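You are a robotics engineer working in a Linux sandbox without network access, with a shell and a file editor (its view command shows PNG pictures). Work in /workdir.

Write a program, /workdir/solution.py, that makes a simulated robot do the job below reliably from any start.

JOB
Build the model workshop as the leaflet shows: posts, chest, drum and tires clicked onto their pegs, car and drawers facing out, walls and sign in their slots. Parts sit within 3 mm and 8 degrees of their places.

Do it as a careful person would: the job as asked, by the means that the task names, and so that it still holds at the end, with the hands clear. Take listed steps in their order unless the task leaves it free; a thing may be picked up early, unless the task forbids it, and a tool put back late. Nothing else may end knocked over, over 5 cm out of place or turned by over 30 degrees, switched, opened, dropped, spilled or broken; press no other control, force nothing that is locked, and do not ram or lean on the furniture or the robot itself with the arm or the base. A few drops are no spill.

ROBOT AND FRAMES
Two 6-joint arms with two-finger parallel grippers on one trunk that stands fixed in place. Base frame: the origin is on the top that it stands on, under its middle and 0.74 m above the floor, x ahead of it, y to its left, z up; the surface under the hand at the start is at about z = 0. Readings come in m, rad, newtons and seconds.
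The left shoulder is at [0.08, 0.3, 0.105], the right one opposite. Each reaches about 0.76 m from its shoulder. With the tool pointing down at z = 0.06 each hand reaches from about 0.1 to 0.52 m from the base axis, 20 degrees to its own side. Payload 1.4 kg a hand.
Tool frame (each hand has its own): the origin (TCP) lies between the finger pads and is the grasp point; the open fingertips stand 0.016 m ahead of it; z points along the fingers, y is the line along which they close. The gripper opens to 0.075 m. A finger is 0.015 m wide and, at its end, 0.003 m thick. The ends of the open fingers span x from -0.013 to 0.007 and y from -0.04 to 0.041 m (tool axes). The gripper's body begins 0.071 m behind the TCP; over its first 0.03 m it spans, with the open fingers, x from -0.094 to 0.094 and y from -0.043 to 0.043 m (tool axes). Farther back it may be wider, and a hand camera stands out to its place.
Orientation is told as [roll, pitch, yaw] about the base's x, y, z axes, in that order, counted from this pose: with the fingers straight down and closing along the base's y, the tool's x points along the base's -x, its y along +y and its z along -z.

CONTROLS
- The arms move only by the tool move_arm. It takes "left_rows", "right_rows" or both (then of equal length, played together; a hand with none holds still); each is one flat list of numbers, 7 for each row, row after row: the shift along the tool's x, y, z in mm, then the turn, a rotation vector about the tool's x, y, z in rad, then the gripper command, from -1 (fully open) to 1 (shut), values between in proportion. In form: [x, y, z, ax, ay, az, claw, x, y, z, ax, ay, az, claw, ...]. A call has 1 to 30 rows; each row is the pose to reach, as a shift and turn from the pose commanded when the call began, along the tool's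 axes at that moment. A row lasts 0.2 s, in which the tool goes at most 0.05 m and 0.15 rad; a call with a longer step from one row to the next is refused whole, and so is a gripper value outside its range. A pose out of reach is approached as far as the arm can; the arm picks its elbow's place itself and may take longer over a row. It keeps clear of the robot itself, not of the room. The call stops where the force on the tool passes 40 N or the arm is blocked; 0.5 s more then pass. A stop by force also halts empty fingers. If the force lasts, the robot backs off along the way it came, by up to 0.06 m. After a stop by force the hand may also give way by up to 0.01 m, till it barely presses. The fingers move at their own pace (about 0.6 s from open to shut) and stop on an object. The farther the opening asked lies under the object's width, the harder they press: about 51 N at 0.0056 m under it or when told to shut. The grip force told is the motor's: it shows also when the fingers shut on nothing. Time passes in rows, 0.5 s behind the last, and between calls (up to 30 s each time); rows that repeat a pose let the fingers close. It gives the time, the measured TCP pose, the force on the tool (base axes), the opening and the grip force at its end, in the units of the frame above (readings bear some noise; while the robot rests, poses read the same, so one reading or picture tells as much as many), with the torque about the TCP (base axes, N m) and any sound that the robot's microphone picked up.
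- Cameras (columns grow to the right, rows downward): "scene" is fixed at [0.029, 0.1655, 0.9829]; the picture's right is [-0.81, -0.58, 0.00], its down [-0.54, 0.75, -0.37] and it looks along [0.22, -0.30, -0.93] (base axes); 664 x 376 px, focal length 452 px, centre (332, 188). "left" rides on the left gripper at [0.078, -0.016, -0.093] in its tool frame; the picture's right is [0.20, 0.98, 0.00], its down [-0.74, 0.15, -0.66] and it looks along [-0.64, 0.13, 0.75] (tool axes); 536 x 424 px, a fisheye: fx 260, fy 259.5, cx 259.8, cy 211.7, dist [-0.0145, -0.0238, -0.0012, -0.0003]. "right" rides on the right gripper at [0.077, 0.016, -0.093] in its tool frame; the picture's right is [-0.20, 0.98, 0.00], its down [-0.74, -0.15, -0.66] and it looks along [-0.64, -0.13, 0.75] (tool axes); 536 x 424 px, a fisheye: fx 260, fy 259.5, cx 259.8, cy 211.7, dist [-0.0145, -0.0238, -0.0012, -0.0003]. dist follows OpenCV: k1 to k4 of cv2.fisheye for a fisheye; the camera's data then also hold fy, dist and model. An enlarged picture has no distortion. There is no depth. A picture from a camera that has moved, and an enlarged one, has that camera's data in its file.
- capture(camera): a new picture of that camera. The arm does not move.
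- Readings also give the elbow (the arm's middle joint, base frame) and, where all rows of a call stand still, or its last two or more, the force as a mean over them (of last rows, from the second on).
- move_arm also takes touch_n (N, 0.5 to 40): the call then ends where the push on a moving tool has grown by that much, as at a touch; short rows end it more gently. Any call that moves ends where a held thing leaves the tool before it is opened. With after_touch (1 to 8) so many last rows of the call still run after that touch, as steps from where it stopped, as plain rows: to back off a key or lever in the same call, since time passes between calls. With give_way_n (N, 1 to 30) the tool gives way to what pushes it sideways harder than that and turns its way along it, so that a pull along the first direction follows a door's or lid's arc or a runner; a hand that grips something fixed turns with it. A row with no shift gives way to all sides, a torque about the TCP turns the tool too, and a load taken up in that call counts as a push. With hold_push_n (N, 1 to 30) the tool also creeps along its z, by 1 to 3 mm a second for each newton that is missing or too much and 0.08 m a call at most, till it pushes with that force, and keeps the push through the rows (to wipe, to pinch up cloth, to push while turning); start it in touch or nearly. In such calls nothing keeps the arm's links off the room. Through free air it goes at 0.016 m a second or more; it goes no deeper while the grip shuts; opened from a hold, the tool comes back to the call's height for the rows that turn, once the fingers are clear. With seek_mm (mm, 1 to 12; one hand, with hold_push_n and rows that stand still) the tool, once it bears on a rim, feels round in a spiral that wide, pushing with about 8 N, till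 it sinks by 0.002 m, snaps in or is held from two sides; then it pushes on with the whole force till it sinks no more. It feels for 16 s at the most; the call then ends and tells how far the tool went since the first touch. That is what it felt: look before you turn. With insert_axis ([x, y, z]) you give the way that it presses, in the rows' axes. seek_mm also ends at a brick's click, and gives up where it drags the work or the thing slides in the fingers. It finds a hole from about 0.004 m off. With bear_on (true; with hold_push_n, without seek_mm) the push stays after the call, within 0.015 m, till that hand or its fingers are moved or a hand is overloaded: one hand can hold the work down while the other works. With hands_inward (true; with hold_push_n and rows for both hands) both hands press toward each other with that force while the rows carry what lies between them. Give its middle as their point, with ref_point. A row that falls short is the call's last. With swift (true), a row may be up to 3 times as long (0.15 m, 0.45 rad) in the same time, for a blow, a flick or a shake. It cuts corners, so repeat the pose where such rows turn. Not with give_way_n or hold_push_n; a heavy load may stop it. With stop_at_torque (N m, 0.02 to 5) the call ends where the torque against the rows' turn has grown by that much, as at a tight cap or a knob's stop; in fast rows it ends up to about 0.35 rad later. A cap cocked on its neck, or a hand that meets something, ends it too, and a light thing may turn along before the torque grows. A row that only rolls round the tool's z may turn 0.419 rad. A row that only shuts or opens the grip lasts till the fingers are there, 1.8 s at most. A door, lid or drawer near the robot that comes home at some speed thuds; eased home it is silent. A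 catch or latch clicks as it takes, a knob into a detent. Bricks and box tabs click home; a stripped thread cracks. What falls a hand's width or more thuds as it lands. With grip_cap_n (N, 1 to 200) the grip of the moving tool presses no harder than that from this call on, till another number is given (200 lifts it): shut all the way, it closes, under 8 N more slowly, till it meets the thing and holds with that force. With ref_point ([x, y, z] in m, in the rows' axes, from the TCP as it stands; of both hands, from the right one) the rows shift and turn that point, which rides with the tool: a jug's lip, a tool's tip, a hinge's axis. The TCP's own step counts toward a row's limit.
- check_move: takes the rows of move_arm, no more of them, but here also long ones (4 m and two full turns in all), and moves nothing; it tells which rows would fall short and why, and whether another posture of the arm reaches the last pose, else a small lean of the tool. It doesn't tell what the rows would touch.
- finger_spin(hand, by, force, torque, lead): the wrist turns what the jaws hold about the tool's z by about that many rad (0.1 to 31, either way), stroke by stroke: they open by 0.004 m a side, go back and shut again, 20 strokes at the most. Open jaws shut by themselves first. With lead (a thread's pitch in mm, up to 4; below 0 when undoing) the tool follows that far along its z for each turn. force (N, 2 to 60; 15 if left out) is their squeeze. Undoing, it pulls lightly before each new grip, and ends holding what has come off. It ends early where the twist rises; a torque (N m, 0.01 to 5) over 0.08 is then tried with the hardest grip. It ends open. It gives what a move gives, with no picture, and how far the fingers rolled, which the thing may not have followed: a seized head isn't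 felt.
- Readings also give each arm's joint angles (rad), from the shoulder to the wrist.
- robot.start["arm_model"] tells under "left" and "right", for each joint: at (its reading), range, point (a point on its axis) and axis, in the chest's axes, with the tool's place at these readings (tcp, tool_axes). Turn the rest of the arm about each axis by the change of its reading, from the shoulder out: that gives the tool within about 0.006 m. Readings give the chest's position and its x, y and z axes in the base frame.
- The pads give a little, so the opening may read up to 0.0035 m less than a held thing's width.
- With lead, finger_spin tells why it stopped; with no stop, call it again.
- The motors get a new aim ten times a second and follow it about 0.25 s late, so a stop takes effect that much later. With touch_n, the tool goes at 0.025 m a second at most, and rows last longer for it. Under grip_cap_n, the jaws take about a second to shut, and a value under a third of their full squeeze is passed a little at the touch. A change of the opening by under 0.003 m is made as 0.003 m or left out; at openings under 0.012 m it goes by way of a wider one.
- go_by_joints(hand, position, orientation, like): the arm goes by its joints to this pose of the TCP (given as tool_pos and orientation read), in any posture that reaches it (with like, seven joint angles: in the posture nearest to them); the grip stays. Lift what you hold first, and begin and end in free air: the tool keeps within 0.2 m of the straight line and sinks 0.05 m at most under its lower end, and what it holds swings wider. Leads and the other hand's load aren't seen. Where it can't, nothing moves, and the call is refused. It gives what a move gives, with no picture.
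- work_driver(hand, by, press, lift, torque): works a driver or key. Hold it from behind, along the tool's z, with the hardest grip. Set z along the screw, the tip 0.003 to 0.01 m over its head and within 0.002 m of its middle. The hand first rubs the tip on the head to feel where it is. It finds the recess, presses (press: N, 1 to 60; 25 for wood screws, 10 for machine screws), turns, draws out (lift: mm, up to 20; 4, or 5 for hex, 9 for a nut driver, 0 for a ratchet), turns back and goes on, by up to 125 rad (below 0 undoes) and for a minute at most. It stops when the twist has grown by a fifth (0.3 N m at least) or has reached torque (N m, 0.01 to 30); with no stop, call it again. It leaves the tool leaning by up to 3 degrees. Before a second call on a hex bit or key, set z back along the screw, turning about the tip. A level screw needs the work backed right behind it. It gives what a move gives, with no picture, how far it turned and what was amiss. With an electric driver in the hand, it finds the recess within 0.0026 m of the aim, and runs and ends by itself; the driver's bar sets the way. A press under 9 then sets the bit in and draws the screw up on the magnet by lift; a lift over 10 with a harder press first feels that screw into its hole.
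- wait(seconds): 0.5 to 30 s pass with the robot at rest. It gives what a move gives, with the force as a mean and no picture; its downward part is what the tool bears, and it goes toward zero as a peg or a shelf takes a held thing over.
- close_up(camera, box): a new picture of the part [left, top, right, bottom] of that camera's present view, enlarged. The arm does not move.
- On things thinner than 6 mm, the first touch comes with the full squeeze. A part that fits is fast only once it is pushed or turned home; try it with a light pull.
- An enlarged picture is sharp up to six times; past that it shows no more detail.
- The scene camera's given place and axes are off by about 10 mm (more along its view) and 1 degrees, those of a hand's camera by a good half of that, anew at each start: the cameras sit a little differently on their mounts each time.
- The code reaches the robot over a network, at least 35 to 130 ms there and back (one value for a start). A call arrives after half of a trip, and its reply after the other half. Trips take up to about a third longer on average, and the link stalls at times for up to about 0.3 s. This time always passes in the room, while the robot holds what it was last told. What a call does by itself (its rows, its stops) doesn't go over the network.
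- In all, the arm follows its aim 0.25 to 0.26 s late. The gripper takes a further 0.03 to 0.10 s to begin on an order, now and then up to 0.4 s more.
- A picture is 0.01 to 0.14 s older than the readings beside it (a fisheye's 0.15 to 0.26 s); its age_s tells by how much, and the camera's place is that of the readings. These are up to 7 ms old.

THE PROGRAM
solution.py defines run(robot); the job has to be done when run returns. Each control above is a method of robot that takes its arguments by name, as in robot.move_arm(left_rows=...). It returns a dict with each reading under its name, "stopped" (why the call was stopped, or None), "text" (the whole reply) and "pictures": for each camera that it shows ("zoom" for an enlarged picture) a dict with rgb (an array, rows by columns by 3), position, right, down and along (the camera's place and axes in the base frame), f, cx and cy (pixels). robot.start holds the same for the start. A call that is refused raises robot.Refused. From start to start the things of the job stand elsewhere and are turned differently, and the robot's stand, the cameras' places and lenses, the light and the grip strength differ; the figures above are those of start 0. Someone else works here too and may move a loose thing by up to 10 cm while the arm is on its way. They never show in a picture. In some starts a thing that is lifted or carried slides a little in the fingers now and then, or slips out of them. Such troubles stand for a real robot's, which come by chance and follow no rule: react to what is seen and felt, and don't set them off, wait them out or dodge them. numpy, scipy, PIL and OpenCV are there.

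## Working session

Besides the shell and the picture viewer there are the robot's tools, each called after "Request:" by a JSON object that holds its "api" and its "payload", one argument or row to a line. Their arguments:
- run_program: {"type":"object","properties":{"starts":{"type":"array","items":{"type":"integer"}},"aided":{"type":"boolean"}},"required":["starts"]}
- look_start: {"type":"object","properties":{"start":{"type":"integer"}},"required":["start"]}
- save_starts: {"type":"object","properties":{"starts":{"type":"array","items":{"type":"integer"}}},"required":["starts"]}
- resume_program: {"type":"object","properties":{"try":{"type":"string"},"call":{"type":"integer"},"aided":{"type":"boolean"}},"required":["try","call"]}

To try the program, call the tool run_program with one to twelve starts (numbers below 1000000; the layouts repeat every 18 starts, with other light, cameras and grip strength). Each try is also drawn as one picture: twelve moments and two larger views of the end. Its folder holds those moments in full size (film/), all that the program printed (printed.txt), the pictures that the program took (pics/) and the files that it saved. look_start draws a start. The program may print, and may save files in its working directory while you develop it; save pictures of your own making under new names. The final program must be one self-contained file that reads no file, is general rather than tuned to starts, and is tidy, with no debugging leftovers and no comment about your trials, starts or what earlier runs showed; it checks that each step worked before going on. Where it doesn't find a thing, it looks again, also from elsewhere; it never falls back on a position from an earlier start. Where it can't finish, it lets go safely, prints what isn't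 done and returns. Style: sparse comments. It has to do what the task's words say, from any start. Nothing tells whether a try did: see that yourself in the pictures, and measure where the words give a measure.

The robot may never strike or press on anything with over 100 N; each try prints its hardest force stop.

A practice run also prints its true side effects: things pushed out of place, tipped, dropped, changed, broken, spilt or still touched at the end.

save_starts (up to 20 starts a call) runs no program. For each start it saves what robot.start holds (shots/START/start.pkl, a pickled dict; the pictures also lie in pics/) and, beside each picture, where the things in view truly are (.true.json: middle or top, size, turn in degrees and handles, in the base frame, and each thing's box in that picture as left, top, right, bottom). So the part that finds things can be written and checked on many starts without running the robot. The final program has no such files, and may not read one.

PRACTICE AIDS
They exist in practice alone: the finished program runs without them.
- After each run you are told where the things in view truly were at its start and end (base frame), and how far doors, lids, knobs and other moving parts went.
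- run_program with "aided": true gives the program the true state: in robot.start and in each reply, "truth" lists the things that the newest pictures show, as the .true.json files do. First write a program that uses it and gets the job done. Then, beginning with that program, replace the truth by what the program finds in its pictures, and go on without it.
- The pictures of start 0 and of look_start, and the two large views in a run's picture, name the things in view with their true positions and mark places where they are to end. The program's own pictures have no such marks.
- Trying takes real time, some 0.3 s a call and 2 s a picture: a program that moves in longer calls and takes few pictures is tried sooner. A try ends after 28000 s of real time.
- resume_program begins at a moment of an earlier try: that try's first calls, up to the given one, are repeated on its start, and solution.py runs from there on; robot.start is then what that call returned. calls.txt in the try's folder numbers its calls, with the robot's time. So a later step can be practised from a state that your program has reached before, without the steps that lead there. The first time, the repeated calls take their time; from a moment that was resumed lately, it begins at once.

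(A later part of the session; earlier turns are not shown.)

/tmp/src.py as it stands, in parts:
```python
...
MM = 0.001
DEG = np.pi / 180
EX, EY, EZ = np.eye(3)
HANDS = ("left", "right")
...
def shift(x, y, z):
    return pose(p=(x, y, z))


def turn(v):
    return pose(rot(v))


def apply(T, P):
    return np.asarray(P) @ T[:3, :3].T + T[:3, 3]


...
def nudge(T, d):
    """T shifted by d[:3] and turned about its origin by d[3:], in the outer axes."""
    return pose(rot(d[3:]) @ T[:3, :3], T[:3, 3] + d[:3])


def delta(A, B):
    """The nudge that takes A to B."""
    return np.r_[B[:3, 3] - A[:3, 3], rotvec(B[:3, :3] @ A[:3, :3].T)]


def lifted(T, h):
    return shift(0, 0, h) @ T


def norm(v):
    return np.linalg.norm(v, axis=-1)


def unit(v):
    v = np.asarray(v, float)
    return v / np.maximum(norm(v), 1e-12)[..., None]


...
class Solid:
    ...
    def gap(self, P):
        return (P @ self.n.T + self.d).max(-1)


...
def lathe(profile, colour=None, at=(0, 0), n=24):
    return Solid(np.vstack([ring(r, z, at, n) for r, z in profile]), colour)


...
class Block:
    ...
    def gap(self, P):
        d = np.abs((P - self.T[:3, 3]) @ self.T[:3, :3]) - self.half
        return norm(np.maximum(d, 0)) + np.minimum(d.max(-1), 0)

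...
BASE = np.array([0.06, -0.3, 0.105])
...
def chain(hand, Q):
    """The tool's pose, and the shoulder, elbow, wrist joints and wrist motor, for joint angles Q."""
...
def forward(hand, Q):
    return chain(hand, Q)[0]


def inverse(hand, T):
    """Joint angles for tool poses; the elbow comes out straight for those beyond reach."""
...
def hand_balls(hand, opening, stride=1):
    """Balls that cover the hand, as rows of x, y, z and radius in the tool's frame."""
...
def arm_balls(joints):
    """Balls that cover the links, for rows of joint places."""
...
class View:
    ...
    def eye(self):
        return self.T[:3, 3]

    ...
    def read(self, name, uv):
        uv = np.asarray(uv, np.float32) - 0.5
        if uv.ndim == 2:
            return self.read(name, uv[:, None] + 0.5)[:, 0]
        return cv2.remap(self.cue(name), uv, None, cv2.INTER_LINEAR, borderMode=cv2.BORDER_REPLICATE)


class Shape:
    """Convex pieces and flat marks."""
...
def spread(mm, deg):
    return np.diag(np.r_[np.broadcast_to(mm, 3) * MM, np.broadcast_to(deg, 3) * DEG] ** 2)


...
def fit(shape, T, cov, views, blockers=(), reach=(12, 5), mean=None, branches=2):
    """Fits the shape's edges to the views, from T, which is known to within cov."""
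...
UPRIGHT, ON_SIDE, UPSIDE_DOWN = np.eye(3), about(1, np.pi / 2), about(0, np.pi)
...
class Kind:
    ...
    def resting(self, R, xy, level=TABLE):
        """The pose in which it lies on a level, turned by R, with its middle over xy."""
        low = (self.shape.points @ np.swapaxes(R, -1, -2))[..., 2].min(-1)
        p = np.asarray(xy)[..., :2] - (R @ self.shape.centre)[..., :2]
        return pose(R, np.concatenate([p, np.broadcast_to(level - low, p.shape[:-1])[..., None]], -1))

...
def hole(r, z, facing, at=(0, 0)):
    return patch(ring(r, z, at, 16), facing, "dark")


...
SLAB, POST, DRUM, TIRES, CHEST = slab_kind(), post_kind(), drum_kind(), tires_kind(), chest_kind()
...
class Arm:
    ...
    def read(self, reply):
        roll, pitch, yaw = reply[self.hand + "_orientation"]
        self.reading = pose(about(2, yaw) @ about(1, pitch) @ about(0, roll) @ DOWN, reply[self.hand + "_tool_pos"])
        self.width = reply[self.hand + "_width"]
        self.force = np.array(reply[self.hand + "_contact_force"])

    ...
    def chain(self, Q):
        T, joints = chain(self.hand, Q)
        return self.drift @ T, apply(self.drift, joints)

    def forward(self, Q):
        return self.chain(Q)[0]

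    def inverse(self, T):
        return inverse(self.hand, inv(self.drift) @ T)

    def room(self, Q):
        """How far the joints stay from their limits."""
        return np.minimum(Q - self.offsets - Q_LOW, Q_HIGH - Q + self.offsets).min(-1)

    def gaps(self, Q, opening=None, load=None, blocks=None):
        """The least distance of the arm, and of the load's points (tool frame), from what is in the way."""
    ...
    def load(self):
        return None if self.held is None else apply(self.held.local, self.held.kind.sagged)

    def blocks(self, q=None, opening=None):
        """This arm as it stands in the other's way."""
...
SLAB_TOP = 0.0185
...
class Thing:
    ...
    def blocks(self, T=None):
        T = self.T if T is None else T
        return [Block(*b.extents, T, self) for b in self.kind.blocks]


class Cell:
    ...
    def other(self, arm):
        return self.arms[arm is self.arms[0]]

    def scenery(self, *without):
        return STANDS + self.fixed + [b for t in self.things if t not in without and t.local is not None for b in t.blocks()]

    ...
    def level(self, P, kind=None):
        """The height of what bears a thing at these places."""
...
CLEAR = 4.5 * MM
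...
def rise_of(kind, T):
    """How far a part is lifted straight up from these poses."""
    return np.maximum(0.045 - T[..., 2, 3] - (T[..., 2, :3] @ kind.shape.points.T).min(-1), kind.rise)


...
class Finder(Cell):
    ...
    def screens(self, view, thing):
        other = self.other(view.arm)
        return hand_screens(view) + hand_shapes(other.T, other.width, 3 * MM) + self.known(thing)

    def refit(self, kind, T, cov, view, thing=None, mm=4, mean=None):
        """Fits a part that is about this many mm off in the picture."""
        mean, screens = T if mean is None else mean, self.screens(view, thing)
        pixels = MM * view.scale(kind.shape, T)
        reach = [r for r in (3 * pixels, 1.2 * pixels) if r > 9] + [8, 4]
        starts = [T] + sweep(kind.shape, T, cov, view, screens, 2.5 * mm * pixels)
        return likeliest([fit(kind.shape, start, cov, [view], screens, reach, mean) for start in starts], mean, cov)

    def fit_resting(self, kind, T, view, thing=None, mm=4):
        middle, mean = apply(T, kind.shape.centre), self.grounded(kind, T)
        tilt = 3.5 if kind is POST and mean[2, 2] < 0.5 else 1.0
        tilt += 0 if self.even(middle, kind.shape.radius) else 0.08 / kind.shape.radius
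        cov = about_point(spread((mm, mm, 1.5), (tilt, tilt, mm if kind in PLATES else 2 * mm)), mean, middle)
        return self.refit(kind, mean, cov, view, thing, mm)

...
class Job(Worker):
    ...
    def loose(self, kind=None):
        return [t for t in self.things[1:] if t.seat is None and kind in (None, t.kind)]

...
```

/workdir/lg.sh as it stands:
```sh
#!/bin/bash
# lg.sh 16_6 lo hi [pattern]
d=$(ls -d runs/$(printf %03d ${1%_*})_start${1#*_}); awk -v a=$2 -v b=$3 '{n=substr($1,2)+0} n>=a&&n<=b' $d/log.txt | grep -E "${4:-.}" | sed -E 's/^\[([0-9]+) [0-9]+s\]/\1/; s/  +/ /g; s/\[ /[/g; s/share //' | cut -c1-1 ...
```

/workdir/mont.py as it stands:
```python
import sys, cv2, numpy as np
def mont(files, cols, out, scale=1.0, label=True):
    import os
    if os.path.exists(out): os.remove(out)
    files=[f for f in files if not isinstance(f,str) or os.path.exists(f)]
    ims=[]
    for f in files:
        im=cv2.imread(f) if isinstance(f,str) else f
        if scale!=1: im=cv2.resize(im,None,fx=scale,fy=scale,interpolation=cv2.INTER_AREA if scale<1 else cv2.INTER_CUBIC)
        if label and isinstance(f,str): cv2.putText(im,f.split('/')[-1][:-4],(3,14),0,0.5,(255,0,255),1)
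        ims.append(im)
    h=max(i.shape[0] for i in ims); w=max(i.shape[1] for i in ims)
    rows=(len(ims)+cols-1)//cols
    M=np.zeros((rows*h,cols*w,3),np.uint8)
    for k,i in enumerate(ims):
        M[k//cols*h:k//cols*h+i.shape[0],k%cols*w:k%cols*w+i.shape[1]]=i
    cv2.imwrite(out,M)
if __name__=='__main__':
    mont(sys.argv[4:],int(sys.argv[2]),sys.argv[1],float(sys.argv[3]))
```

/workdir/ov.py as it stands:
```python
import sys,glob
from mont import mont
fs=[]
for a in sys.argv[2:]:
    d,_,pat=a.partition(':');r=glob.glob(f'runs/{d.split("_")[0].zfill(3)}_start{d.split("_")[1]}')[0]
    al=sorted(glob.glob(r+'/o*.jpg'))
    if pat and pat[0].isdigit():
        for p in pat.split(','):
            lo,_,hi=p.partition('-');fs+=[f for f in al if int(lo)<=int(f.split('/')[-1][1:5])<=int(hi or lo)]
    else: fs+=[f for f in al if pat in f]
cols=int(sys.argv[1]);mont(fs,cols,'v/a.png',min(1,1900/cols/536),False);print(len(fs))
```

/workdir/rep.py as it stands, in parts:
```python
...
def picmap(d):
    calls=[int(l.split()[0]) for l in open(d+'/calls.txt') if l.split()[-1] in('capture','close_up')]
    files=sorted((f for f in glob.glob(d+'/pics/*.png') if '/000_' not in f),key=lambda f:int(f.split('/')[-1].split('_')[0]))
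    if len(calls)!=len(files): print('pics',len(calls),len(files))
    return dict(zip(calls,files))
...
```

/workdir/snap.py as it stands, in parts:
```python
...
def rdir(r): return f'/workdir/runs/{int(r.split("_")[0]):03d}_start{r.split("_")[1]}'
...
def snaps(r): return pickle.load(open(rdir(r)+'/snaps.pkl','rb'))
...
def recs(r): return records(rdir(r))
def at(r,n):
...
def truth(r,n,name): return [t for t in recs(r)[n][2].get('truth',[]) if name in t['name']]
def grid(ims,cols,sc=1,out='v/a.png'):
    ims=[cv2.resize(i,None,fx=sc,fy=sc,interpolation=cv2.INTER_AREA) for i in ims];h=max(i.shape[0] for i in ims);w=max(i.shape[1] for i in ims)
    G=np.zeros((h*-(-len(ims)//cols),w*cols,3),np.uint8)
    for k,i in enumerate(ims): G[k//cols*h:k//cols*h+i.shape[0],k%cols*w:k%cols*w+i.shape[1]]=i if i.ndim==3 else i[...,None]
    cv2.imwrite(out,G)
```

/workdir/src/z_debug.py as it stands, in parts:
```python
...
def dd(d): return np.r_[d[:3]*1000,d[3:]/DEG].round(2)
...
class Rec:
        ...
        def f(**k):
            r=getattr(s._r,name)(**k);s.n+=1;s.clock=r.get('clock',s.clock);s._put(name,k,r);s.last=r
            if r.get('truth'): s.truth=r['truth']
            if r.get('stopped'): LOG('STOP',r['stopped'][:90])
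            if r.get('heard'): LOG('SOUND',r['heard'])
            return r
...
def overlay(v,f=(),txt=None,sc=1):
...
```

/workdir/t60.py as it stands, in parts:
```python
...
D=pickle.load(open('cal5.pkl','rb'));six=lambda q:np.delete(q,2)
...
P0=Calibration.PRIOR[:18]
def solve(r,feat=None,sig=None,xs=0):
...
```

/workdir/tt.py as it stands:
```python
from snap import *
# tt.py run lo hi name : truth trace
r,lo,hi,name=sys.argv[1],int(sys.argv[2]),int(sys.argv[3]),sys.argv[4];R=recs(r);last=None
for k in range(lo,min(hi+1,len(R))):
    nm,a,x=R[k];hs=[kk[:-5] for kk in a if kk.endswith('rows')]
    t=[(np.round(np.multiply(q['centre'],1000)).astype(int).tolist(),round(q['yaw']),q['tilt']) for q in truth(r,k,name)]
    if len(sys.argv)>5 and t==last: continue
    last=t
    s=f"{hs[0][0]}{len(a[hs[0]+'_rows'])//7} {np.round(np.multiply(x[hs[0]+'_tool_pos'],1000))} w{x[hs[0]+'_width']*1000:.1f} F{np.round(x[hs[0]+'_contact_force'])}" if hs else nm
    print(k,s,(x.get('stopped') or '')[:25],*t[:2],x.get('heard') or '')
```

```bash
cd /workdir && cat > t62.py <<'E'
from t60 import *
import t60
def solve2(r,kind,sig):
    d=D[r];N=19;pr=np.r_[P0,sig]
    def tool(x,h,q):
        x=x[N*HANDS.index(h):];T,J=chain(h,q+x[:6]);e=x[18]
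        lat=unit(np.cross(J[1]-J[0],J[2]-J[1]))
        if kind=='upper': T=shift(*J[0])@turn(unit(J[1]-J[0])*e)@shift(*-J[0])@T
        if kind=='fore': T=shift(*J[1])@turn(unit(J[2]-J[1])*e)@shift(*-J[1])@T
        if kind=='upperperp': T=shift(*J[1])@turn(np.cross(lat,unit(J[1]-J[0]))*e)@shift(*-J[1])@T
        if kind=='foreperp': T=shift(*J[2])@turn(np.cross(lat,unit(J[2]-J[1]))*e)@shift(*-J[2])@T
        if kind=='ax2': T=shift(*J[0])@turn(np.cross(lat,EZ)*e)@shift(*-J[0])@T
        if kind=='lat': T=shift(*(lat*e*0.2))@T
        if kind=='l1': T=shift(*((J[1]-J[0])*e))@T
        if kind=='l2': T=shift(*((J[2]-J[1])*e))@T
        return nudge(np.eye(4),x[12:18])@T,nudge(d['mount'][h],x[6:12])
    def res(x):
        sl=nudge(d['slab'],x[-6:]);out=[x[:-6]/np.tile(pr,2),np.r_[sl[2,3]-SLAB_TOP,sl[2,:2]]/[0.7*MM,0.25*DEG,0.25*DEG]]
        for h in HANDS: out.append((tool(x,h,d['home'][h])[0]-forward(h,d['home'][h]))[:3,3]/[2.5*MM,2.5*MM,1.5*MM])
        for s in d['S']:
            T,M=tool(x,s['hand'],s['q']);out.append(s['w']@delta(sl,T@M@s['X']))
        return np.concatenate(out)
    x0=np.zeros(2*N+6);x0[:18]=d['x'][:18];x0[N:N+18]=d['x'][18:]
    o=least_squares(res,x0,x_scale=0.01,ftol=1e-3,max_nfev=10);return round(2*o.cost),(o.x[[18,37]]/DEG).round(1).tolist()
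for r in sys.argv[1:]:
    print(r,*[(k,*solve2(r,k,1.5*DEG)) for k in ('none','upper','fore','upperperp','foreperp','ax2','lat','l1','l2')])
E
./py t62.py 19_20 19_44 19_18; ./py -c "
from t60 import *
for r in D:
  c,x,R=solve(r)
  for s,e in zip(D[r]['S'],R):
    if s['q'][1]<-0.6: J=chain('right',s['q'])[1];print(r,s['hand'][0],s['q'][:3].round(2),round(norm((J[3]-BASE)[:2])*1000),round(norm(s['w']@e)**2),dd(e)[:3].round(1),((s['q']-six(s['jq'])*[-1 if s['hand']=='left' else 1,1,1,1,1,1])/DEG)[:2].round(1))
" | head -30
```

```text
19_20 ('none', 358, [0.0, -0.0]) ('upper', 315, [1.4, -0.1]) ('fore', 353, [0.7, 0.1]) ('upperperp', 241, [1.5, -0.2]) ('foreperp', 314, [-1.2, 0.1]) ('ax2', 334, [-0.7, 0.0]) ('lat', 315, [1.2, -0.0]) ('l1', 353, [-0.5, -0.3]) ('l2', 355, [0.4, 0.1])
19_44 ('none', 96, [0.0, 0.0]) ('upper', 91, [0.4, -0.2]) ('fore', 96, [-0.1, 0.0]) ('upperperp', 85, [0.6, 0.0]) ('foreperp', 90, [-0.4, -0.1]) ('ax2', 91, [-0.4, 0.1]) ('lat', 94, [0.4, -0.1]) ('l1', 94, [-0.3, 0.1]) ('l2', 95, [-0.1, -0.3])
19_18 ('none', 63, [-0.0, -0.0]) ('upper', 61, [0.2, 0.2]) ('fore', 60, [0.2, 0.2]) ('upperperp', 61, [0.1, 0.2]) ('foreperp', 63, [0.0, -0.0]) ('ax2', 62, [0.2, -0.1]) ('lat', 61, [0.3, 0.2]) ('l1', 59, [0.3, 0.1]) ('l2', 58, [-0.5, -0.1])
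18_11 l [ 1.31 -0.66  2.3 ] 152 1 [-0.4 -0.3 -0.2] [150.1  -0. ]
18_11 l [ 1.17 -0.76  2.5 ] 142 3 [ 0.9  0.5 -0.2] [133.9  -0. ]
18_11 r [ 1.33 -0.91  2.33] 89 7 [ 0.6 -0.6 -2.4] [ 0.2 -0. ]
18_11 r [ 1.59 -0.7   2.4 ] 135 4 [0.6 0.7 0.4] [0.1 0.1]
18_11 r [ 1.28 -0.78  2.18] 113 5 [1.3 0.  0.4] [0.2 0.1]
18_16 l [ 1.47 -0.79  2.28] 111 4 [1.2 0.1 0.5] [168.7   0. ]
18_16 r [ 0.38 -0.7   2.46] 140 1 [ 0.1 -0.3 -0.1] [ 0.1 -0.2]
18_23 l [ 0.6  -0.61  2.23] 164 1 [-0.   0.  -0.4] [69.1  0.1]
18_23 r [ 0.54 -0.67  2.32] 154 8 [-0.7  0.6 -1. ] [-0.  -0.1]
18_23 r [ 1.39 -0.7   2.32] 141 4 [ 1.1 -0.7  0.7] [-0.  -0.1]
18_6 l [ 1.46 -0.76  2.23] 114 2 [-0.  -0.3  0.2] [167.9  -0.1]
18_6 l [ 0.87 -0.79  2.19] 107 2 [-0.1  0.2 -0.5] [100.    0.1]
18_6 r [ 1.19 -0.61  2.46] 176 2 [ 1.4 -0.5  0.7] [-0.  -0.1]
19_20 l [ 1.55 -0.84  2.49] 105 10 [-0.1 -1.3  1. ] [177.8   0. ]
19_20 l [ 1.38 -0.99  2.34] 64 133 [-4.6 -2.5  0.1] [157.6  -0. ]
19_20 r [ 1.14 -0.64  2.17] 155 5 [-0.1  0.6 -0.4] [-0.1  0.2]
19_20 r [ 1.37 -0.66  2.24] 151 0 [0.2 0.2 0.4] [-0.   0.2]
19_20 r [ 1.87 -0.76  2.4 ] 127 1 [-0.4  0.2 -0.2] [-0.   0.1]
19_25 l [ 0.67 -0.6   2.1 ] 152 1 [ 0.3  0.3 -0.1] [76.1  0. ]
19_25 l [ 0.67 -0.74  2.25] 129 1 [ 0.4  0.3 -0.4] [76.7  0.1]
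19_25 r [ 1.35 -0.67  2.45] 163 1 [ 0.7 -0.8 -0.7] [ 0.1 -0.1]
19_29 l [ 0.89 -0.69  2.26] 147 1 [-0.1 -0.2 -0.1] [101.5  -0. ]
19_29 l [ 1.34 -0.61  2.48] 168 1 [-0.7 -0.6 -0.1] [153.3   0.1]
19_29 r [ 1.21 -0.76  2.29] 128 2 [0.  0.5 0.4] [ 0.1 -0.1]
19_32 l [ 0.98 -0.64  2.3 ] 161 2 [ 0.9  0.6 -0.5] [112.4  -0. ]
19_32 r [ 0.55 -0.63  2.22] 151 2 [-0.3  0.8 -0.1] [-0.1  0.1]
19_32 r [ 1.4  -0.7   2.46] 142 1 [-0.   0.4  0.2] [-0. -0.]
19_44 l [ 0.93 -0.74  2.28] 126 18 [-2.2 -0.9  0.3] [106.4  -0.1]
19_44 r [ 0.96 -0.68  2.26] 144 1 [-0.  -0.  -0.3] [ 0.2 -0.1]
18_15 l [ 1.15 -0.7   2.21] 134 1 [ 0.   0.4 -0.1] [131.4  -0.1]
```

```bash
cd /workdir && ./lg.sh 19_20 575 665 "====|drum|opened|shut|TROUBLE" | head -40; ./py tt.py 19_20 575 660 drum c | cut -c1-100 | awk 'NR%2==0' | head -24
```

```text
575 ==== drum right spot 5.5 (0, 19) (0, 22) tilt 48
578 look drum 0.84 n 276 [-0.89 -1.72 1.36 -0.85 -0.63 0.38]
582 shut 14.7 [-0.06 0.09 0.79 0.19 0.08 -0.09]
585 gauge drum 0.65 n 153 [-0.43 -0.03 0.63 0.12 -1.31 -0.38] 2
590 opened [-0.22 1.28 -2.13 0.43 0.42 0.04] [-2.5 1. 0.5]
592 look drum 0.49 n 177 [1.3 6.87 -1.05 0.11 0.51 -4.75]
592 TROUBLE the drum did not stay as it was put
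594 first drum 0.74 n 184 [50, 52, 55, 84]
596 more drum 0.49 n 142 [111, 103, 103, 97]
598 more drum 0.45 n 138 [127, 131, 132, 126]
600 more drum 0.51 n 122 [159, 154]
602 more drum 0.58 n 133 [200, 206]
602 identified drum 206 [0.327 -0.406 0.012] [-0.015 0.026 -1. ] [0.998 -0.064 -0.015]
602 ==== drum right spot 8.0 (0, 52) (0, 50) tilt 30
604 look drum 0.45 n 188 [2.03 -0.07 0.11 0.95 -0.19 -2.11]
608 shut 15.0 [1.69 -0.1 1.68 -0.04 0.03 -0.15]
611 gauge drum 0.59 n 104 [-8.27 -0.44 -2.79 0.34 0.58 -0.05] 2
614 opened [0.99 -0.08 0.08 -0.03 -0.15 -0.11] [-2.1 -0.1 0.4]
616 look drum 0.80 n 266 [-11.19 1.11 3.69 0.01 -0.3 -0.47]
616 ==== drum left spot 3.2 (0, 37) (0, 36) tilt 36
619 look drum 0.84 n 209 [10.38 -0.18 1.53 -0.76 -0.4 0.21]
619 TROUBLE the drum has shifted
619 ==== drum left spot 3.3 (0, 37) (0, 36) tilt 36
621 look drum 0.84 n 231 [0.87 0.33 0.19 0.09 -0.01 0.47]
628 shut 14.7 [1.52 -0.36 -0.23 0.07 0.34 0.08]
631 gauge drum 0.63 n 108 [0.77 0.14 -1.54 -0.16 -0.66 0.21] 2
637 opened [-0.96 -7.3 -0.51 -1.38 0.53 -1. ] [1. 1.3 6.6]
639 look drum 0.66 n 153 [4.33 0.32 0.97 -1.86 -0.32 2.52]
639 ==== drum right seat 0.0 (0, 30) (0, 30) tilt 0
643 look drum 0.62 n 167 [-7.32 -2.64 -0.46 1.7 -0.39 2.07]
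643 TROUBLE the drum has shifted
643 ==== drum right seat 0.0 (0, 30) (0, 30) tilt 0
645 look drum 0.62 n 166 [0.37 -0.17 0.45 -0.35 0.57 -0.77]
649 shut 14.4 [0.23 -0.6 -0.38 0.01 0.06 -0.36]
652 gauge drum 0.78 n 125 [-2.63 0.13 2.93 0.27 3.5 -0.1 ] 2
656 gauge drum 0.75 n 127 [0.04 -0.23 0.27 0.39 -0.38 0.09] 1
664 gauge drum 0.77 n 130 [-0.54 -0.17 0.22 -0.34 0.78 0.07] 1
582 r5 [ 266. -130.   19.] w14.7 F[-2. -1. -1.]  ([262, -135, 10], 92, 90) 
584 r19 [ 331. -416.   70.] w14.7 F[2. 0. 1.]  ([326, -416, 56], 105, 19) 
587 r2 [ 333. -416.   27.] w14.7 F[-1.  0.  3.]  ([329, -416, 13], 105, 20) 
589 r2 [ 333. -416.   26.] w14.7 F[-3.  0.  6.]  ([329, -416, 13], 105, 20) 
608 r5 [ 319. -416.   18.] w15.0 F[-1.  0.  2.]  ([329, -405, 12], 100, 0) 
610 r23 [ 330. -194.   63.] w15.0 F[-2.  0.  1.]  ([324, -191, 55], 33, 77) 
613 r2 [ 322. -187.   20.] w15.0 F[ 0. -0.  1.]  ([316, -185, 13], 32, 77) 
628 l5 [ 318. -172.   11.] w14.7 F[-1. -0.  2.]  ([311, -189, 9], 45, 90) 
630 l25 [ 319. -176.   66.] w14.7 F[ 0. -1.  1.]  ([315, -189, 52], -100, 175) 
633 l2 [ 322. -177.   25.] w14.7 F[-1. -4.  5.]  ([317, -190, 13], -100, 178) 
636 l2 [ 321. -176.   23.] w14.7 F[-1.  5.  8.]  ([318, -190, 13], -100, 177) 
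650 r7 [ 312. -193.   69.] w14.4 F[ 0.  1. -1.]  ([318, -191, 54], -100, 180) 
654 r4 [217.  34.  60.] w14.4 F[2. 4. 2.]  ([226, 33, 41], -98, 177) 
658 r2 [217.  36.  61.] w14.4 F[-1. -3. -1.]  ([227, 36, 42], -98, 176) 
660 r2 [216.  35.  58.] w14.4 F[1. 3. 0.]  ([226, 34, 39], -98, 177) 
```

```bash
cd /workdir && cat > raw.py <<'E'
from snap import *
# raw.py cols scale run:n,n ...
ims=[]
for a in sys.argv[3:]:
    r,ns=a.split(':')
    for n in map(int,ns.split(',')):
        im=cv2.imread(picmap(rdir(r))[n]);cv2.putText(im,f'{r}:{n}',(3,25),0,0.8,(255,255,0),2);ims.append(im)
grid(ims,int(sys.argv[1]),float(sys.argv[2]))
E
./py ov.py 6 19_20:592,594,596,604,639,645; cp v/a.png v/b.png; ./py raw.py 6 0.6 19_20:592,594,596,604,639,645;  ./py -c "
import cv2,numpy as np
a,b=cv2.imread('v/a.png'),cv2.imread('v/b.png');b=cv2.resize(b,(a.shape[1],a.shape[0]));cv2.imwrite('v/a.png',np.vstack([a,b]))"
```

```text
6
```

View /workdir/v/a.png

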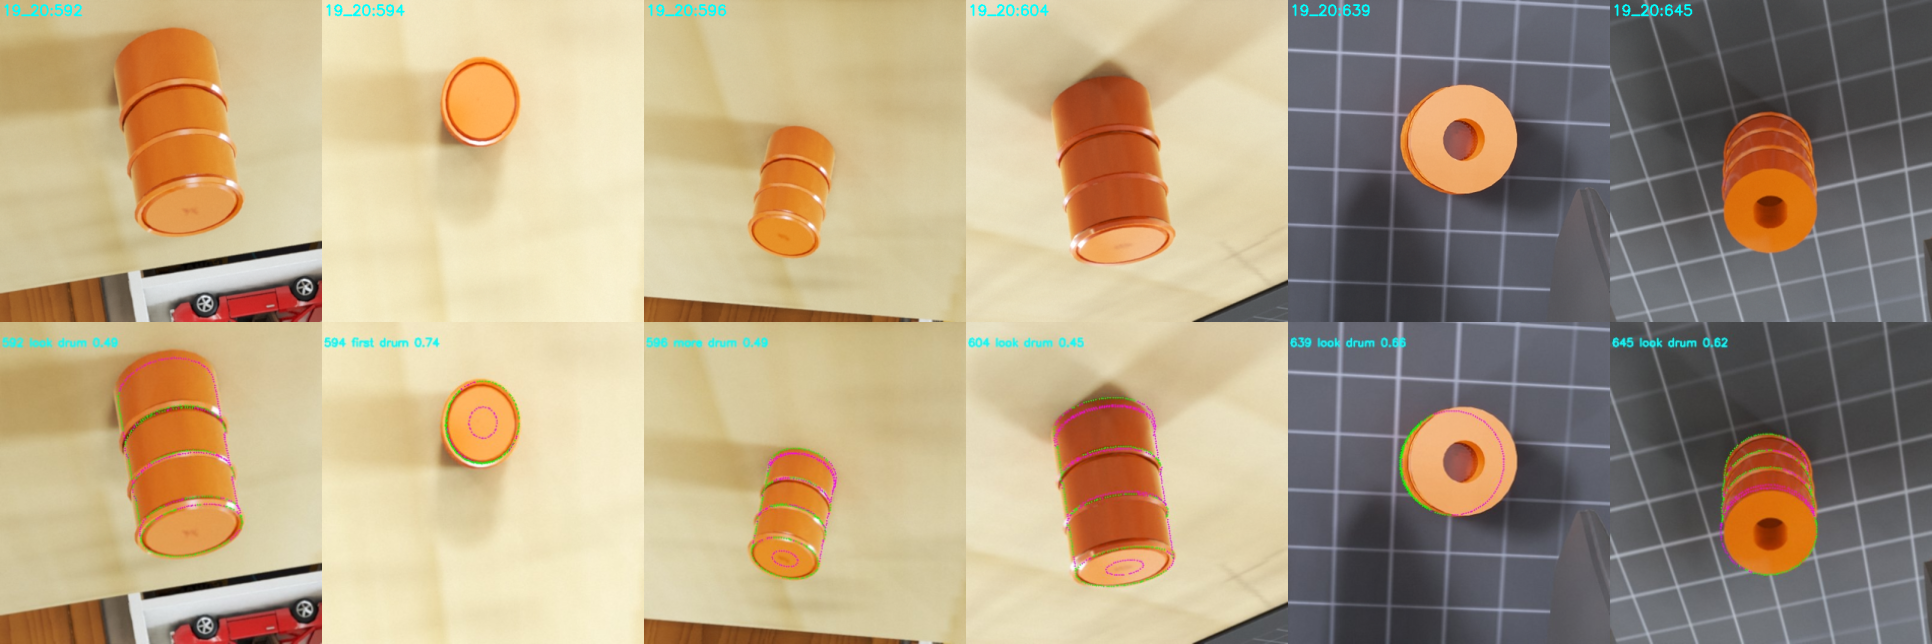

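```bash
cd /workdir && cat > t63.py <<'E'
from snap import *
ims=[]
for n in (592,596,604):
    job,v=at('19_20',n);t=truth('19_20',n,'drum')[0];th=[x for x in job.things if x.kind is DRUM][0]
    T=DRUM.resting(UPRIGHT,t['centre'],job.level(np.array(t['centre'])));f=job.fit_resting(DRUM,T,v,th)
    g=job.refit(DRUM,f.T,spread(6,3),v,th,2);g=job.refit(DRUM,g.T,spread(6,3),v,th,2)
    print(t['centre'],T[2,3],round(f.share,2),dd(delta(T,f.T)),round(g.share,2),dd(delta(T,g.T)),v.eye,v.f)
    ims+=[overlay(v,f),overlay(v,g)]
grid(ims,6,0.6)
E
./py t63.py
```

```text
[0.329, -0.406, 0.012] 0.0 0.52 [ 1.67 -2.62  0.98  1.12  0.09  2.16] 0.49 [ 2.23 -6.38 -0.75  1.17  0.45  5.05] [ 0.31  -0.305  0.076] [1174.9 1174.9]
[0.329, -0.406, 0.012] 0.0 0.6 [-1.06 -3.16  0.45  0.99  0.15 -1.11] 0.59 [-1.19 -2.86  0.54  1.9   1.02 -1.99] [ 0.355 -0.26   0.121] [1211.1 1211.1]
[0.329, -0.406, 0.012] 0.0 0.54 [ 4.07  4.71 -1.88  0.14 -0.17  2.57] 0.55 [ 4.21  4.84 -1.96  0.19 -0.32  2.62] [ 0.257 -0.498  0.07 ] [1254.3 1254.3]
```

View /workdir/v/a.png

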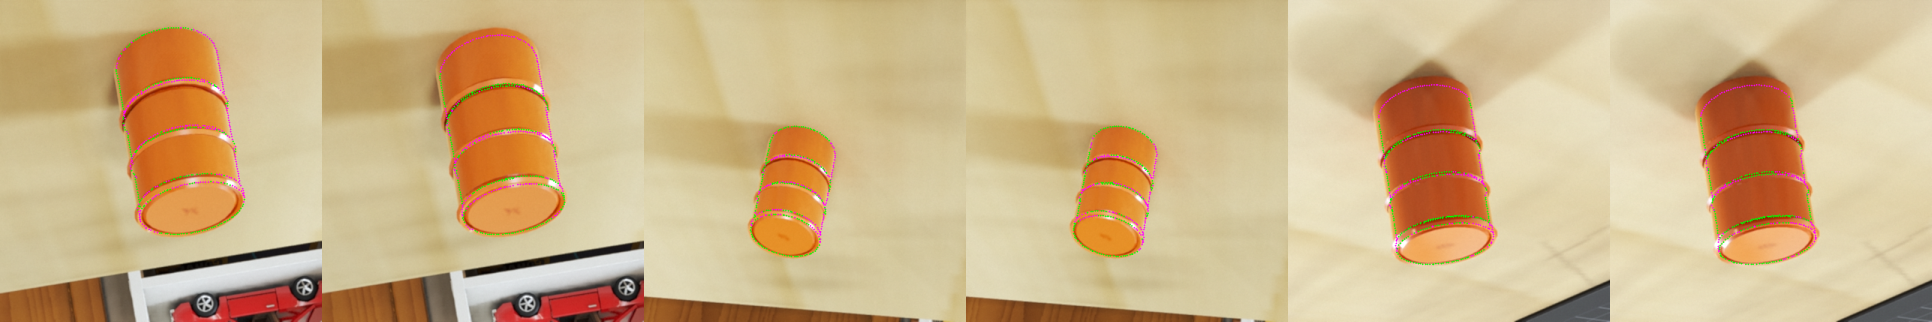

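```bash
cd /workdir && cat > t64.py <<'E'
from snap import *
def cases(name,per=3,runs='01[89]',ok=lambda c:c['share']>0.45):
    out=[]
    for d in sorted(glob.glob(f'runs/{runs}_*')):
        r=f"{int(d[5:8])}_{d.split('start')[1]}";C={}
        for c in pickle.load(open(d+'/cases.pkl','rb')):
            if c['kind']==name and ok(c) and not(r=='19_20' and c['n']>604) and c['share']>C.get(c['n'],dict(share=0))['share']: C[c['n']]=c
        for n in sorted(C)[1:per+1]:
            job,v=at(r,n);th=min((t for t in job.things if t.kind.name==name),key=lambda t:9 if t.local is None else norm(t.T[:3,3]-C[n]['found'][:3,3]))
            out.append((r,n,C[n],v,job.screens(v,th)))
    return out
def score(shape,C): 
    F=[fit(shape,c['found'],c['cov'],[v],s,(5,4),c['T'] if c['mean'] is None else c['mean']) for r,n,c,v,s in C]
    return np.mean([f.share for f in F]),np.percentile([f.share for f in F],10)
def tune(make,p,C,step=0.2):
    best=score(make(p),C);print(len(C),best)
    for st in (step,step/2):
        for k in p:
            for sg in (-1,1):
                while True:
                    q=dict(p);q[k]=round(q[k]+sg*st,2);s=score(make(q),C)
                    if s[0]>best[0]+0.001: p,best=q,s
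                    else: break
        print(p,best,flush=True)
def drum(p):
    s=[lathe([(p['r'],0),(p['r'],p['z3'])],'orange'),lathe([(p['rt'],p['z3']),(p['rt'],p['h'])],'orange')]
    return Shape(s+[lathe([(p['r']-0.1,z-p['w']),(p['rr'],z),(p['r']-0.1,z+p['w'])],'any') for z in (p['z1'],p['z2'])],hole(3.05,0,-EZ))
if __name__=='__main__': tune(drum,dict(r=7.9,rt=8.2,rr=8.2,h=23,z3=21.8,z1=8,z2=15,w=0.6),cases('drum',4))
E
time ./py t64.py
```

```text
93 (0.7251589120479797, 0.6295313913180998)
{'r': 7.9, 'rt': 8.2, 'rr': 8.4, 'h': 22.8, 'z3': 21.6, 'z1': 8, 'z2': 15.2, 'w': 0.6} (0.7679261388642419, 0.6261029400215626)
{'r': 7.9, 'rt': 8.2, 'rr': 8.4, 'h': 22.8, 'z3': 21.6, 'z1': 8, 'z2': 15.3, 'w': 0.6} (0.7706948801852723, 0.6418709273027394)
real	1m4.511s
user	1m1.887s
sys	0m2.415s
```

```bash
cd /workdir && cat > t65.py <<'E'
from snap import *
def why(job,th):
    kind=th.kind;bl=job.scenery(th);P=th.T@kind.turns
    for arm in job.arms:
        T=(P[:,None,None]@kind.grasps);tilt=np.arccos(np.clip(-T[...,2,2],-1,1));roll=np.abs(np.arcsin(T[...,2,1]))
        ok=np.isfinite(kind.costs)&(tilt<1.2)&(roll<0.6);idx=np.argwhere(ok);T=T[ok];rise=rise_of(kind,th.T)
        Q=[arm.inverse(lifted(T,h)) for h in (0,rise)];room=np.min([arm.room(q) for q in Q],0);k=room>0
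        if not k.any(): print(arm.hand,'no reach',room.max());continue
        w=kind.widths[0]+2*CLEAR;g=np.array([np.min([arm.gaps(q[k],w,blocks=[b]) for q in Q],0) for b in bl])
        for j in np.argsort(-g.min(0))[:3]:
            b=bl[g[:,j].argmin()];print(arm.hand,idx[k][j],'tilt',round(tilt[ok][k][j]/DEG),'roll',round(roll[ok][k][j]/DEG),'room',room[k][j].round(2),'gap',(g[:,j].min()*1000).round(1),b.owner.kind.name if b.owner else b.extents)
if __name__=='__main__':
  for r,n,name in (('19_28',489,'drum'),('19_31',220,'post'),('19_31',369,'drum')):
    n=min(k for k in snaps(r) if k>n);job,v=at(r,n);th=[t for t in job.loose() if t.kind.name==name][0];print(r,name,th.middle);why(job,th)
E
./py t65.py; ./lg.sh 19_29 100 260 "TROUBLE|spots|first|none|identified|====" | head -20; ./py -c "
from snap import *
print([k for k in snaps('19_28') if recs('19_28')[k][0]=='capture'][:12])"
```

```text
19_28 drum [0.502 0.048 0.012]
left [ 2  0 41] tilt 38 roll 30 room 0.96 gap 3.7 (46, 46, (0, 55))
left [14  1 41] tilt 38 roll 30 room 0.96 gap 3.7 (46, 46, (0, 55))
left [14  1 42] tilt 35 roll 30 room 0.92 gap 2.9 ((0, 200), (-172, 700), (0, 275))
right [13  1 39] tilt 39 roll 15 room 0.3 gap 1.5 deck
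right [ 1  0 39] tilt 39 roll 15 room 0.3 gap 1.5 deck
right [12  1 40] tilt 31 roll 0 room 0.33 gap -0.8 post
19_31 post [ 0.383 -0.071  0.025]
left [ 0  3 13] tilt 8 roll 3 room 0.09 gap 0.5 slab
left [12  2 13] tilt 8 roll 3 room 0.09 gap 0.5 slab
left [12  0 13] tilt 8 roll 3 room 0.12 gap 0.2 slab
right [12  3 45] tilt 6 roll 3 room 0.45 gap 0.7 slab
right [ 0  2 45] tilt 6 roll 3 room 0.45 gap 0.7 slab
right [ 0  3 15] tilt 6 roll 3 room 0.04 gap 0.7 slab
19_31 drum [0.277 0.004 0.025]
left [ 0  0 45] tilt 4 roll 2 room 0.41 gap 0.3 slab
left [12  1 45] tilt 4 roll 2 room 0.41 gap 0.3 slab
left [12  1 44] tilt 10 roll 2 room 0.54 gap -0.0 slab
right [ 0  0 45] tilt 4 roll 2 room 0.44 gap 0.3 slab
right [12  1 45] tilt 4 roll 2 room 0.44 gap 0.3 slab
right [ 0  1 15] tilt 4 roll 2 room 0.43 gap 0.2 slab
100 identified drum 208 [0.266 -0.232 0.012] [-1. 0. -0.015] [-0.011 -0.01 -1. ]
100 spots post [[0.235, -0.327, 0.014], [0.468, -0.262, 0.014]]
102 first post 0.86 n 209 [-42, -38, -32, 112]
102 identified post 112 [0.224 -0.32 0.011] [-0.975 0.044 -0.22 ] [0.138 -0.177 -0.975]
102 spots post [[0.468, -0.262, 0.014]]
104 first post 0.76 n 197 [-40, -38, -33, 93]
104 identified post 93 [0.473 -0.272 0.011] [-0.99 0.033 -0.136] [-0.038 0.135 -0.99 ]
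104 spots tires [[0.291, -0.279, 0.023], [0.275, -0.044, 0.023], [0.361, -0.275, 0.023], [0.399, -0.269, 0.023], [0.448, 0.275, 0.023], [0.246, -0.343, 0.023]]
106 first tires 0.65 n 146 [-18, -18, 55, 56]
106 identified tires 56 [0.289 -0.279 0.015] [-0.009 -0.004 1. ] [1. -0.004 -0.009]
115 ==== post right spot 5.9 (1, 12) (1, 12) tilt 9
135 ==== post right spot 3.7 (2, 39) (2, 38) tilt 48
151 ==== post right seat 0.0 (0, 30) (0, 30) tilt 0
166 TROUBLE the slab is not where it was
172 ==== post right seat 0.0 (0, 30) (0, 30) tilt 0
196 ==== post right spot 6.4 (2, 45) (2, 45) tilt 9
205 TROUBLE the post slipped out of the hand
207 first post 0.53 n 36 [-11, -9, -1, 9]
216 identified post -3 [0.411 -0.221 0.009] [-0.994 0.006 -0.107] [0.107 0.007 -0.994]
218 spots post []
[5, 9, 40, 42, 44, 48, 50, 52, 54]
```

```bash
cd /workdir && ./py tt.py 19_31 206 213 post | cut -c1-105; ./lg.sh 19_31 205 214 "gauge|opened"; echo; ./py tt.py 19_28 156 162 post | cut -c1-125;  ./lg.sh 19_28 152 163 "look"; echo; n=$(grep "grip on the post" runs/019_start18/log.txt | sed -E 's/^\[([0-9]+).*/\1/'); ./lg.sh 19_18 $((n-12)) $n; ./py tt.py 19_18 $((n-6)) $n post | cut -c1-105
```

```text
206 close_up  ([378, -29, 70], 58, 12) ([349, 47, 40], 153, 0) 
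207 r6 [376. -27.  57.] w3.1 F[1. 0. 4.]  ([379, -44, 41], 57, 26) ([349, 47, 40], 153, 0) 
208 r2 [376. -28.  56.] w3.1 F[-0. -7. 16.]  ([379, -44, 41], 56, 27) ([349, 47, 40], 153, 0) 
209 r2 [376. -27.  55.] w3.1 F[-5. -9. 21.]  ([379, -44, 41], 56, 27) ([349, 47, 40], 153, 0) 
210 r2 [375. -28.  53.] w2.9 F[-2. -9. 25.]  ([379, -44, 41], 56, 27) ([349, 47, 40], 153, 0) 
211 r2 [375. -28.  51.] w2.9 F[-4. -7. 25.]  ([379, -44, 41], 56, 26) ([349, 47, 40], 153, 0) 
212 r4 [377. -37.  36.] w43.0 F[-2. -1.  7.]  ([382, -68, 25], -5, 95) ([349, 47, 40], 153, 0) 
213 r7 [376. -36.  64.] w43.0 F[2. 2. 1.]  ([382, -68, 25], -5, 95) ([349, 47, 40], 153, 0) 
206 gauge post 0.73 n 135 [-0.75 0.05 -0.17 -0.01 0.15 -0.09] 2
212 opened [2.31 -8.57 -14.72 -3.93 -0.61 -1.33] [-1.7 -0.7 7.3]

156 l5 [ 204. -243.   59.] w22.8 F[1. 0. 0.]  ([381, 26, 40], 179, 0) ([222, -253, 9], 145, 90) 
157 l6 [ 206. -250.   41.] w22.4 F[ 1.  6. 14.]  ([381, 26, 40], 179, 0) ([222, -253, 9], 144, 90) 
158 l3 [ 206. -250.   36.] w22.1 F[ 0. 12. 26.]  ([381, 26, 40], 179, 0) ([222, -254, 9], 144, 91) 
159 l3 [ 206. -250.   30.] w22.1 F[ 1. 12. 30.]  ([381, 26, 40], 179, 0) ([223, -254, 9], 142, 91) 
160 l3 [ 206. -251.   29.] w22.1 F[ 1. 15. 33.]  ([381, 26, 40], 179, 0) ([223, -255, 9], 140, 91) 
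161 l3 [ 203. -249.   35.] w22.8 F[-0.  3.  2.] stopped in row 3 (left ha ([381, 26, 40], 179, 0) ([221, -254, 9], 140, 93) 
162 l6 [ 216. -262.   66.] w42.8 F[ 2. -6.  0.]  ([381, 26, 40], 179, 0) ([226, -263, 9], 122, 90) 
155 look post 0.78 n 208 [-1.33 -1.22 -0.86 9.7 -5.64 -0.4 ]
163 look post 0.18 n 52 [3.15 -2.06 2.01 -10.94 2.79 -2.59]

134 SOUND snap
134 pushed 22 True [2.3 2.1 22.2]
135 HOME post 0
136 opened [0.1 -0.12 1.09 -0.24 0.1 0.12] [0.1 -0.8 0.5]
137 ==== post left spot 5.1 (1, 40) (1, 38) tilt 48
140 look post 0.90 n 260 [0.73 0.79 -0.18 -0.23 -0.04 0.22]
145 shut 17.1 [0.39 0.05 0.82 -0.01 0.15 0.01]
146 TROUBLE the grip on the post is amiss
140 close_up  ([178, -81, 7], 13, 98) ([364, 43, 40], 165, 0) 
141 l3 [173. -84.  57.] w23.5 F[-0.  0.  1.]  ([178, -81, 7], 13, 98) ([364, 43, 40], 165, 0) 
142 l6 [174. -85.  25.] w23.5 F[-1.  2. -0.]  ([178, -81, 7], 13, 98) ([364, 43, 40], 165, 0) 
143 l2 [173. -85.  22.] w23.5 F[ 2. -4.  4.]  ([178, -81, 7], 13, 98) ([364, 43, 40], 165, 0) 
144 l2 [175. -85.  22.] w23.5 F[ 2. -3.  5.]  ([178, -81, 7], 13, 98) ([364, 43, 40], 165, 0) 
145 l5 [175. -86.  22.] w17.1 F[ 0. -3.  2.]  ([178, -82, 8], 29, 98) ([364, 43, 40], 165, 0) 
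146 l4 [174. -84.  22.] w26.1 F[-2.  2.  1.]  ([177, -79, 7], 88, 95) ([364, 43, 40], 165, 0) 
```

```bash
cd /workdir && cat > t66.py <<'E'
from snap import *
def state(r,n):
    job,v=at(r,max(k for k in snaps(r) if k<=n))
    x=[x for _,_,x in recs(r)[:n+1] if 'left_tool_pos' in x][-1]
    for a in job.arms: a.read(x)
    return job
def near(r,n,hand):
    job=state(r,n);arm=job.arms[HANDS.index(hand)];T,J=arm.chain(arm.q[None]);B=hand_balls(hand,arm.width);L,R=arm_balls(J)
    P=np.vstack([apply(T[0],B[:,:3]),L[0]]);rad=np.r_[B[:,3],R];out=[]
    for b in job.scenery(arm.held)+job.other(arm).blocks():
        g=b.gap(P)-rad;k=g.argmin();out.append((round(g[k]*1000),b.owner.kind.name if b.owner else b.extents,(B[k]*1000).round() if k<len(B) else f'link{k-len(B)}',(P[k]*1000).round()))
    print(arm.q.round(2),'z',arm.T[:3,2],'x',arm.T[:3,0],job.other(arm).q.round(2))
    for o in sorted(out,key=lambda o:o[0])[:5]: print(o)
if __name__=='__main__': near(sys.argv[1],int(sys.argv[2]),sys.argv[3])
E
./py t66.py 19_28 157 left; ./py -c "
import cv2,glob
im=cv2.imread('runs/019_start28/pics/000_scene.png');f=sorted(glob.glob('runs/019_start28/film/*'));print(f[:4],im.shape);b=cv2.imread(f[3]);print(b.shape);cv2.imwrite('v/a.png',b)"
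```

```text
[ 1.24  1.25  0.24  1.33  1.11 -0.85] z [-0.318 -0.409 -0.855] x [ 0.471  0.715 -0.517] [-0.52 -0.5   1.85  1.35  1.52 -0.01]
(0, 'post', array([ 3., 14., 16.,  0.]), array([ 221., -254.,   14.]))
(3, 'post', array([ 7., 14., 16.,  0.]), array([ 223., -251.,   12.]))
(6, 'post', array([-5., 11., 16.,  0.]), array([ 215., -258.,   18.]))
(39, ((-60, 7), 41.5, (-42, -13)), 'link11', array([ 268., -269.,  217.]))
(39, (45, 45, (-35, 299.0)), array([-94., -34., -54.,   0.]), array([ 158., -267.,  126.]))
['runs/019_start28/film/00_0s.png', 'runs/019_start28/film/01_44s.png', 'runs/019_start28/film/02_91s.png', 'runs/019_start28/film/03_131s.png'] (376, 664, 3)
(400, 640, 3)
```

View /workdir/v/a.png

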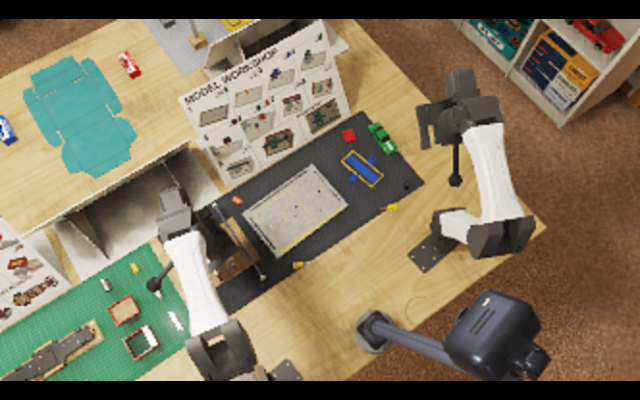

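```bash
cd /workdir && f(){ n=$(grep "$2" runs/019_start$1/log.txt | head -1 | sed -E 's/^\[([0-9]+).*/\1/'); echo "## $1 $n"; ./lg.sh 19_$1 $((n-$3)) $((n+1)) | cut -c1-130 | tail -$4; }; f 28 "sits badly" 8 8; f 29 "sits badly" 8 6; f 39 "fell short" 6 5; f 29 "fell short" 6 4; f 25 "did not stay" 10 4; f 19 "chest is not" 3 3;  ./lg.sh 19_25 60 140 "chest" | head -12 | cut -c1-130; ./lg.sh 19_19 60 440 "identified chest"
```

```text
## 28 737
734 miss [1.9 -1.31 7.34 1.58 -1.48 -4.55] [-0.21 3.1 -0.04] [-2.3 1.9 14.2]
734 MISSED sign 0
734 miss [1.9 -1.31 7.34 1.58 -1.48 -4.55] [-0.21 3.1 -0.04] [-2.3 1.9 14.2]
736 gauge sign 0.82 n 166 [0.92 -0.05 0.41 0.24 -0.81 -0.15] 1
737 slab 0.92 n 331 [-0.47 0.17 1.79 -0.23 -0.14 -0.02]
737 miss [1.2 -1.56 7.47 0.81 -1.47 -5.57] [0.22 3.4 0.02] [-4. 5. 1.2]
737 TROUBLE the sign sits badly in the fingers
737 ==== sign left spot 2.1 (0, 30) (0, 30) tilt 0
## 29 903
900 miss [4.9 -0.08 6.52 4.86 0.46 2.2 ] [-0.29 1.12 0.14] [-0.6 -0.9 16.6]
902 gauge sign 0.93 n 188 [-0.3 -0.01 -0.35 0.12 -1.06 -0.1 ] 1
903 slab 0.99 n 442 [0.8 0. 1.23 -0.05 0.11 0.04]
903 miss [0.13 0.71 12.12 -0.2 0.45 0.15] [0.38 3.12 -0.08] [0.4 1.7 1.2]
903 TROUBLE the sign sits badly in the fingers
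904 ==== sign left seat 1.8 (0, 33) (0, 33) tilt 18
## 39 731
729 miss [0.52 0.24 -1.45 0.48 0.61 2.67] [-0.02 -1.07 0.09] [-2.2 2.6 14.4]
729 HOME sign 1
730 opened [-1. 1.19 -9.08 1.22 0.8 0.16] [-0.2 1.5 -1.7]
731 TROUBLE the left hand fell short
731 ==== sign right seat 0.2 (0, 28) (0, 28) tilt 12
## 29 600
599 slab 0.73 n 224 [-2.27 -0.02 -3.11 0.27 0.62 -0.47]
599 miss [-5.35 5.32 36.11 -5.39 5.35 38.92] [1.11 -1.47 0.03] [-1.3 0.2 -0.9]
600 TROUBLE the right hand fell short
601 ==== side wall right seat 4.5 (8, 23) (8, 23) tilt 42
## 25 326
318 gauge car 0.59 n 330 [-1.41 -0.05 2.48 2.28 1.45 -0.07] 2
324 opened [19.54 7.93 -9.51 1.23 -5.56 -0.22] [-1.1 -2.5 7.3]
326 look car 0.47 n 329 [-1.93 2.24 2. -0.8 -1.85 -0.98]
326 TROUBLE the car did not stay as it was put
## 19 293
293 look chest 0.04 n 18 [1.26 -5.6 -2.59 -0.72 0.65 -1.77]
293 TROUBLE the chest is not where it was
74 spots chest [[0.219, -0.112, 0.014], [0.464, -0.01, 0.014]]
76 none chest 0.00 n 0 [0.219 -0.112 0.014]
78 none chest 0.00 n 0 [0.464 -0.01 0.014]
94 spots chest [[0.222, -0.113, 0.014]]
96 none chest 0.00 n 0 [0.222 -0.113 0.014]
113 spots chest [[0.222, -0.113, 0.014], [0.467, -0.032, 0.014]]
115 none chest 0.00 n 0 [0.467 -0.032 0.014]
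134 spots chest [[0.223, -0.113, 0.014], [0.51, -0.518, 0.014], [0.462, 0.001, 0.014]]
136 none chest 0.00 n 0 [0.51 -0.518 0.014]
138 none chest 0.00 n 0 [0.462 0.001 0.014]
81 identified chest 171 [0.37 0.044 0.011] [0.001 1. -0.023] [-0.751 0.661 0.001]
299 identified chest 176 [0.432 -0.068 0.016] [-0.016 0.024 1. ] [-0.581 0.813 -0.016]
```

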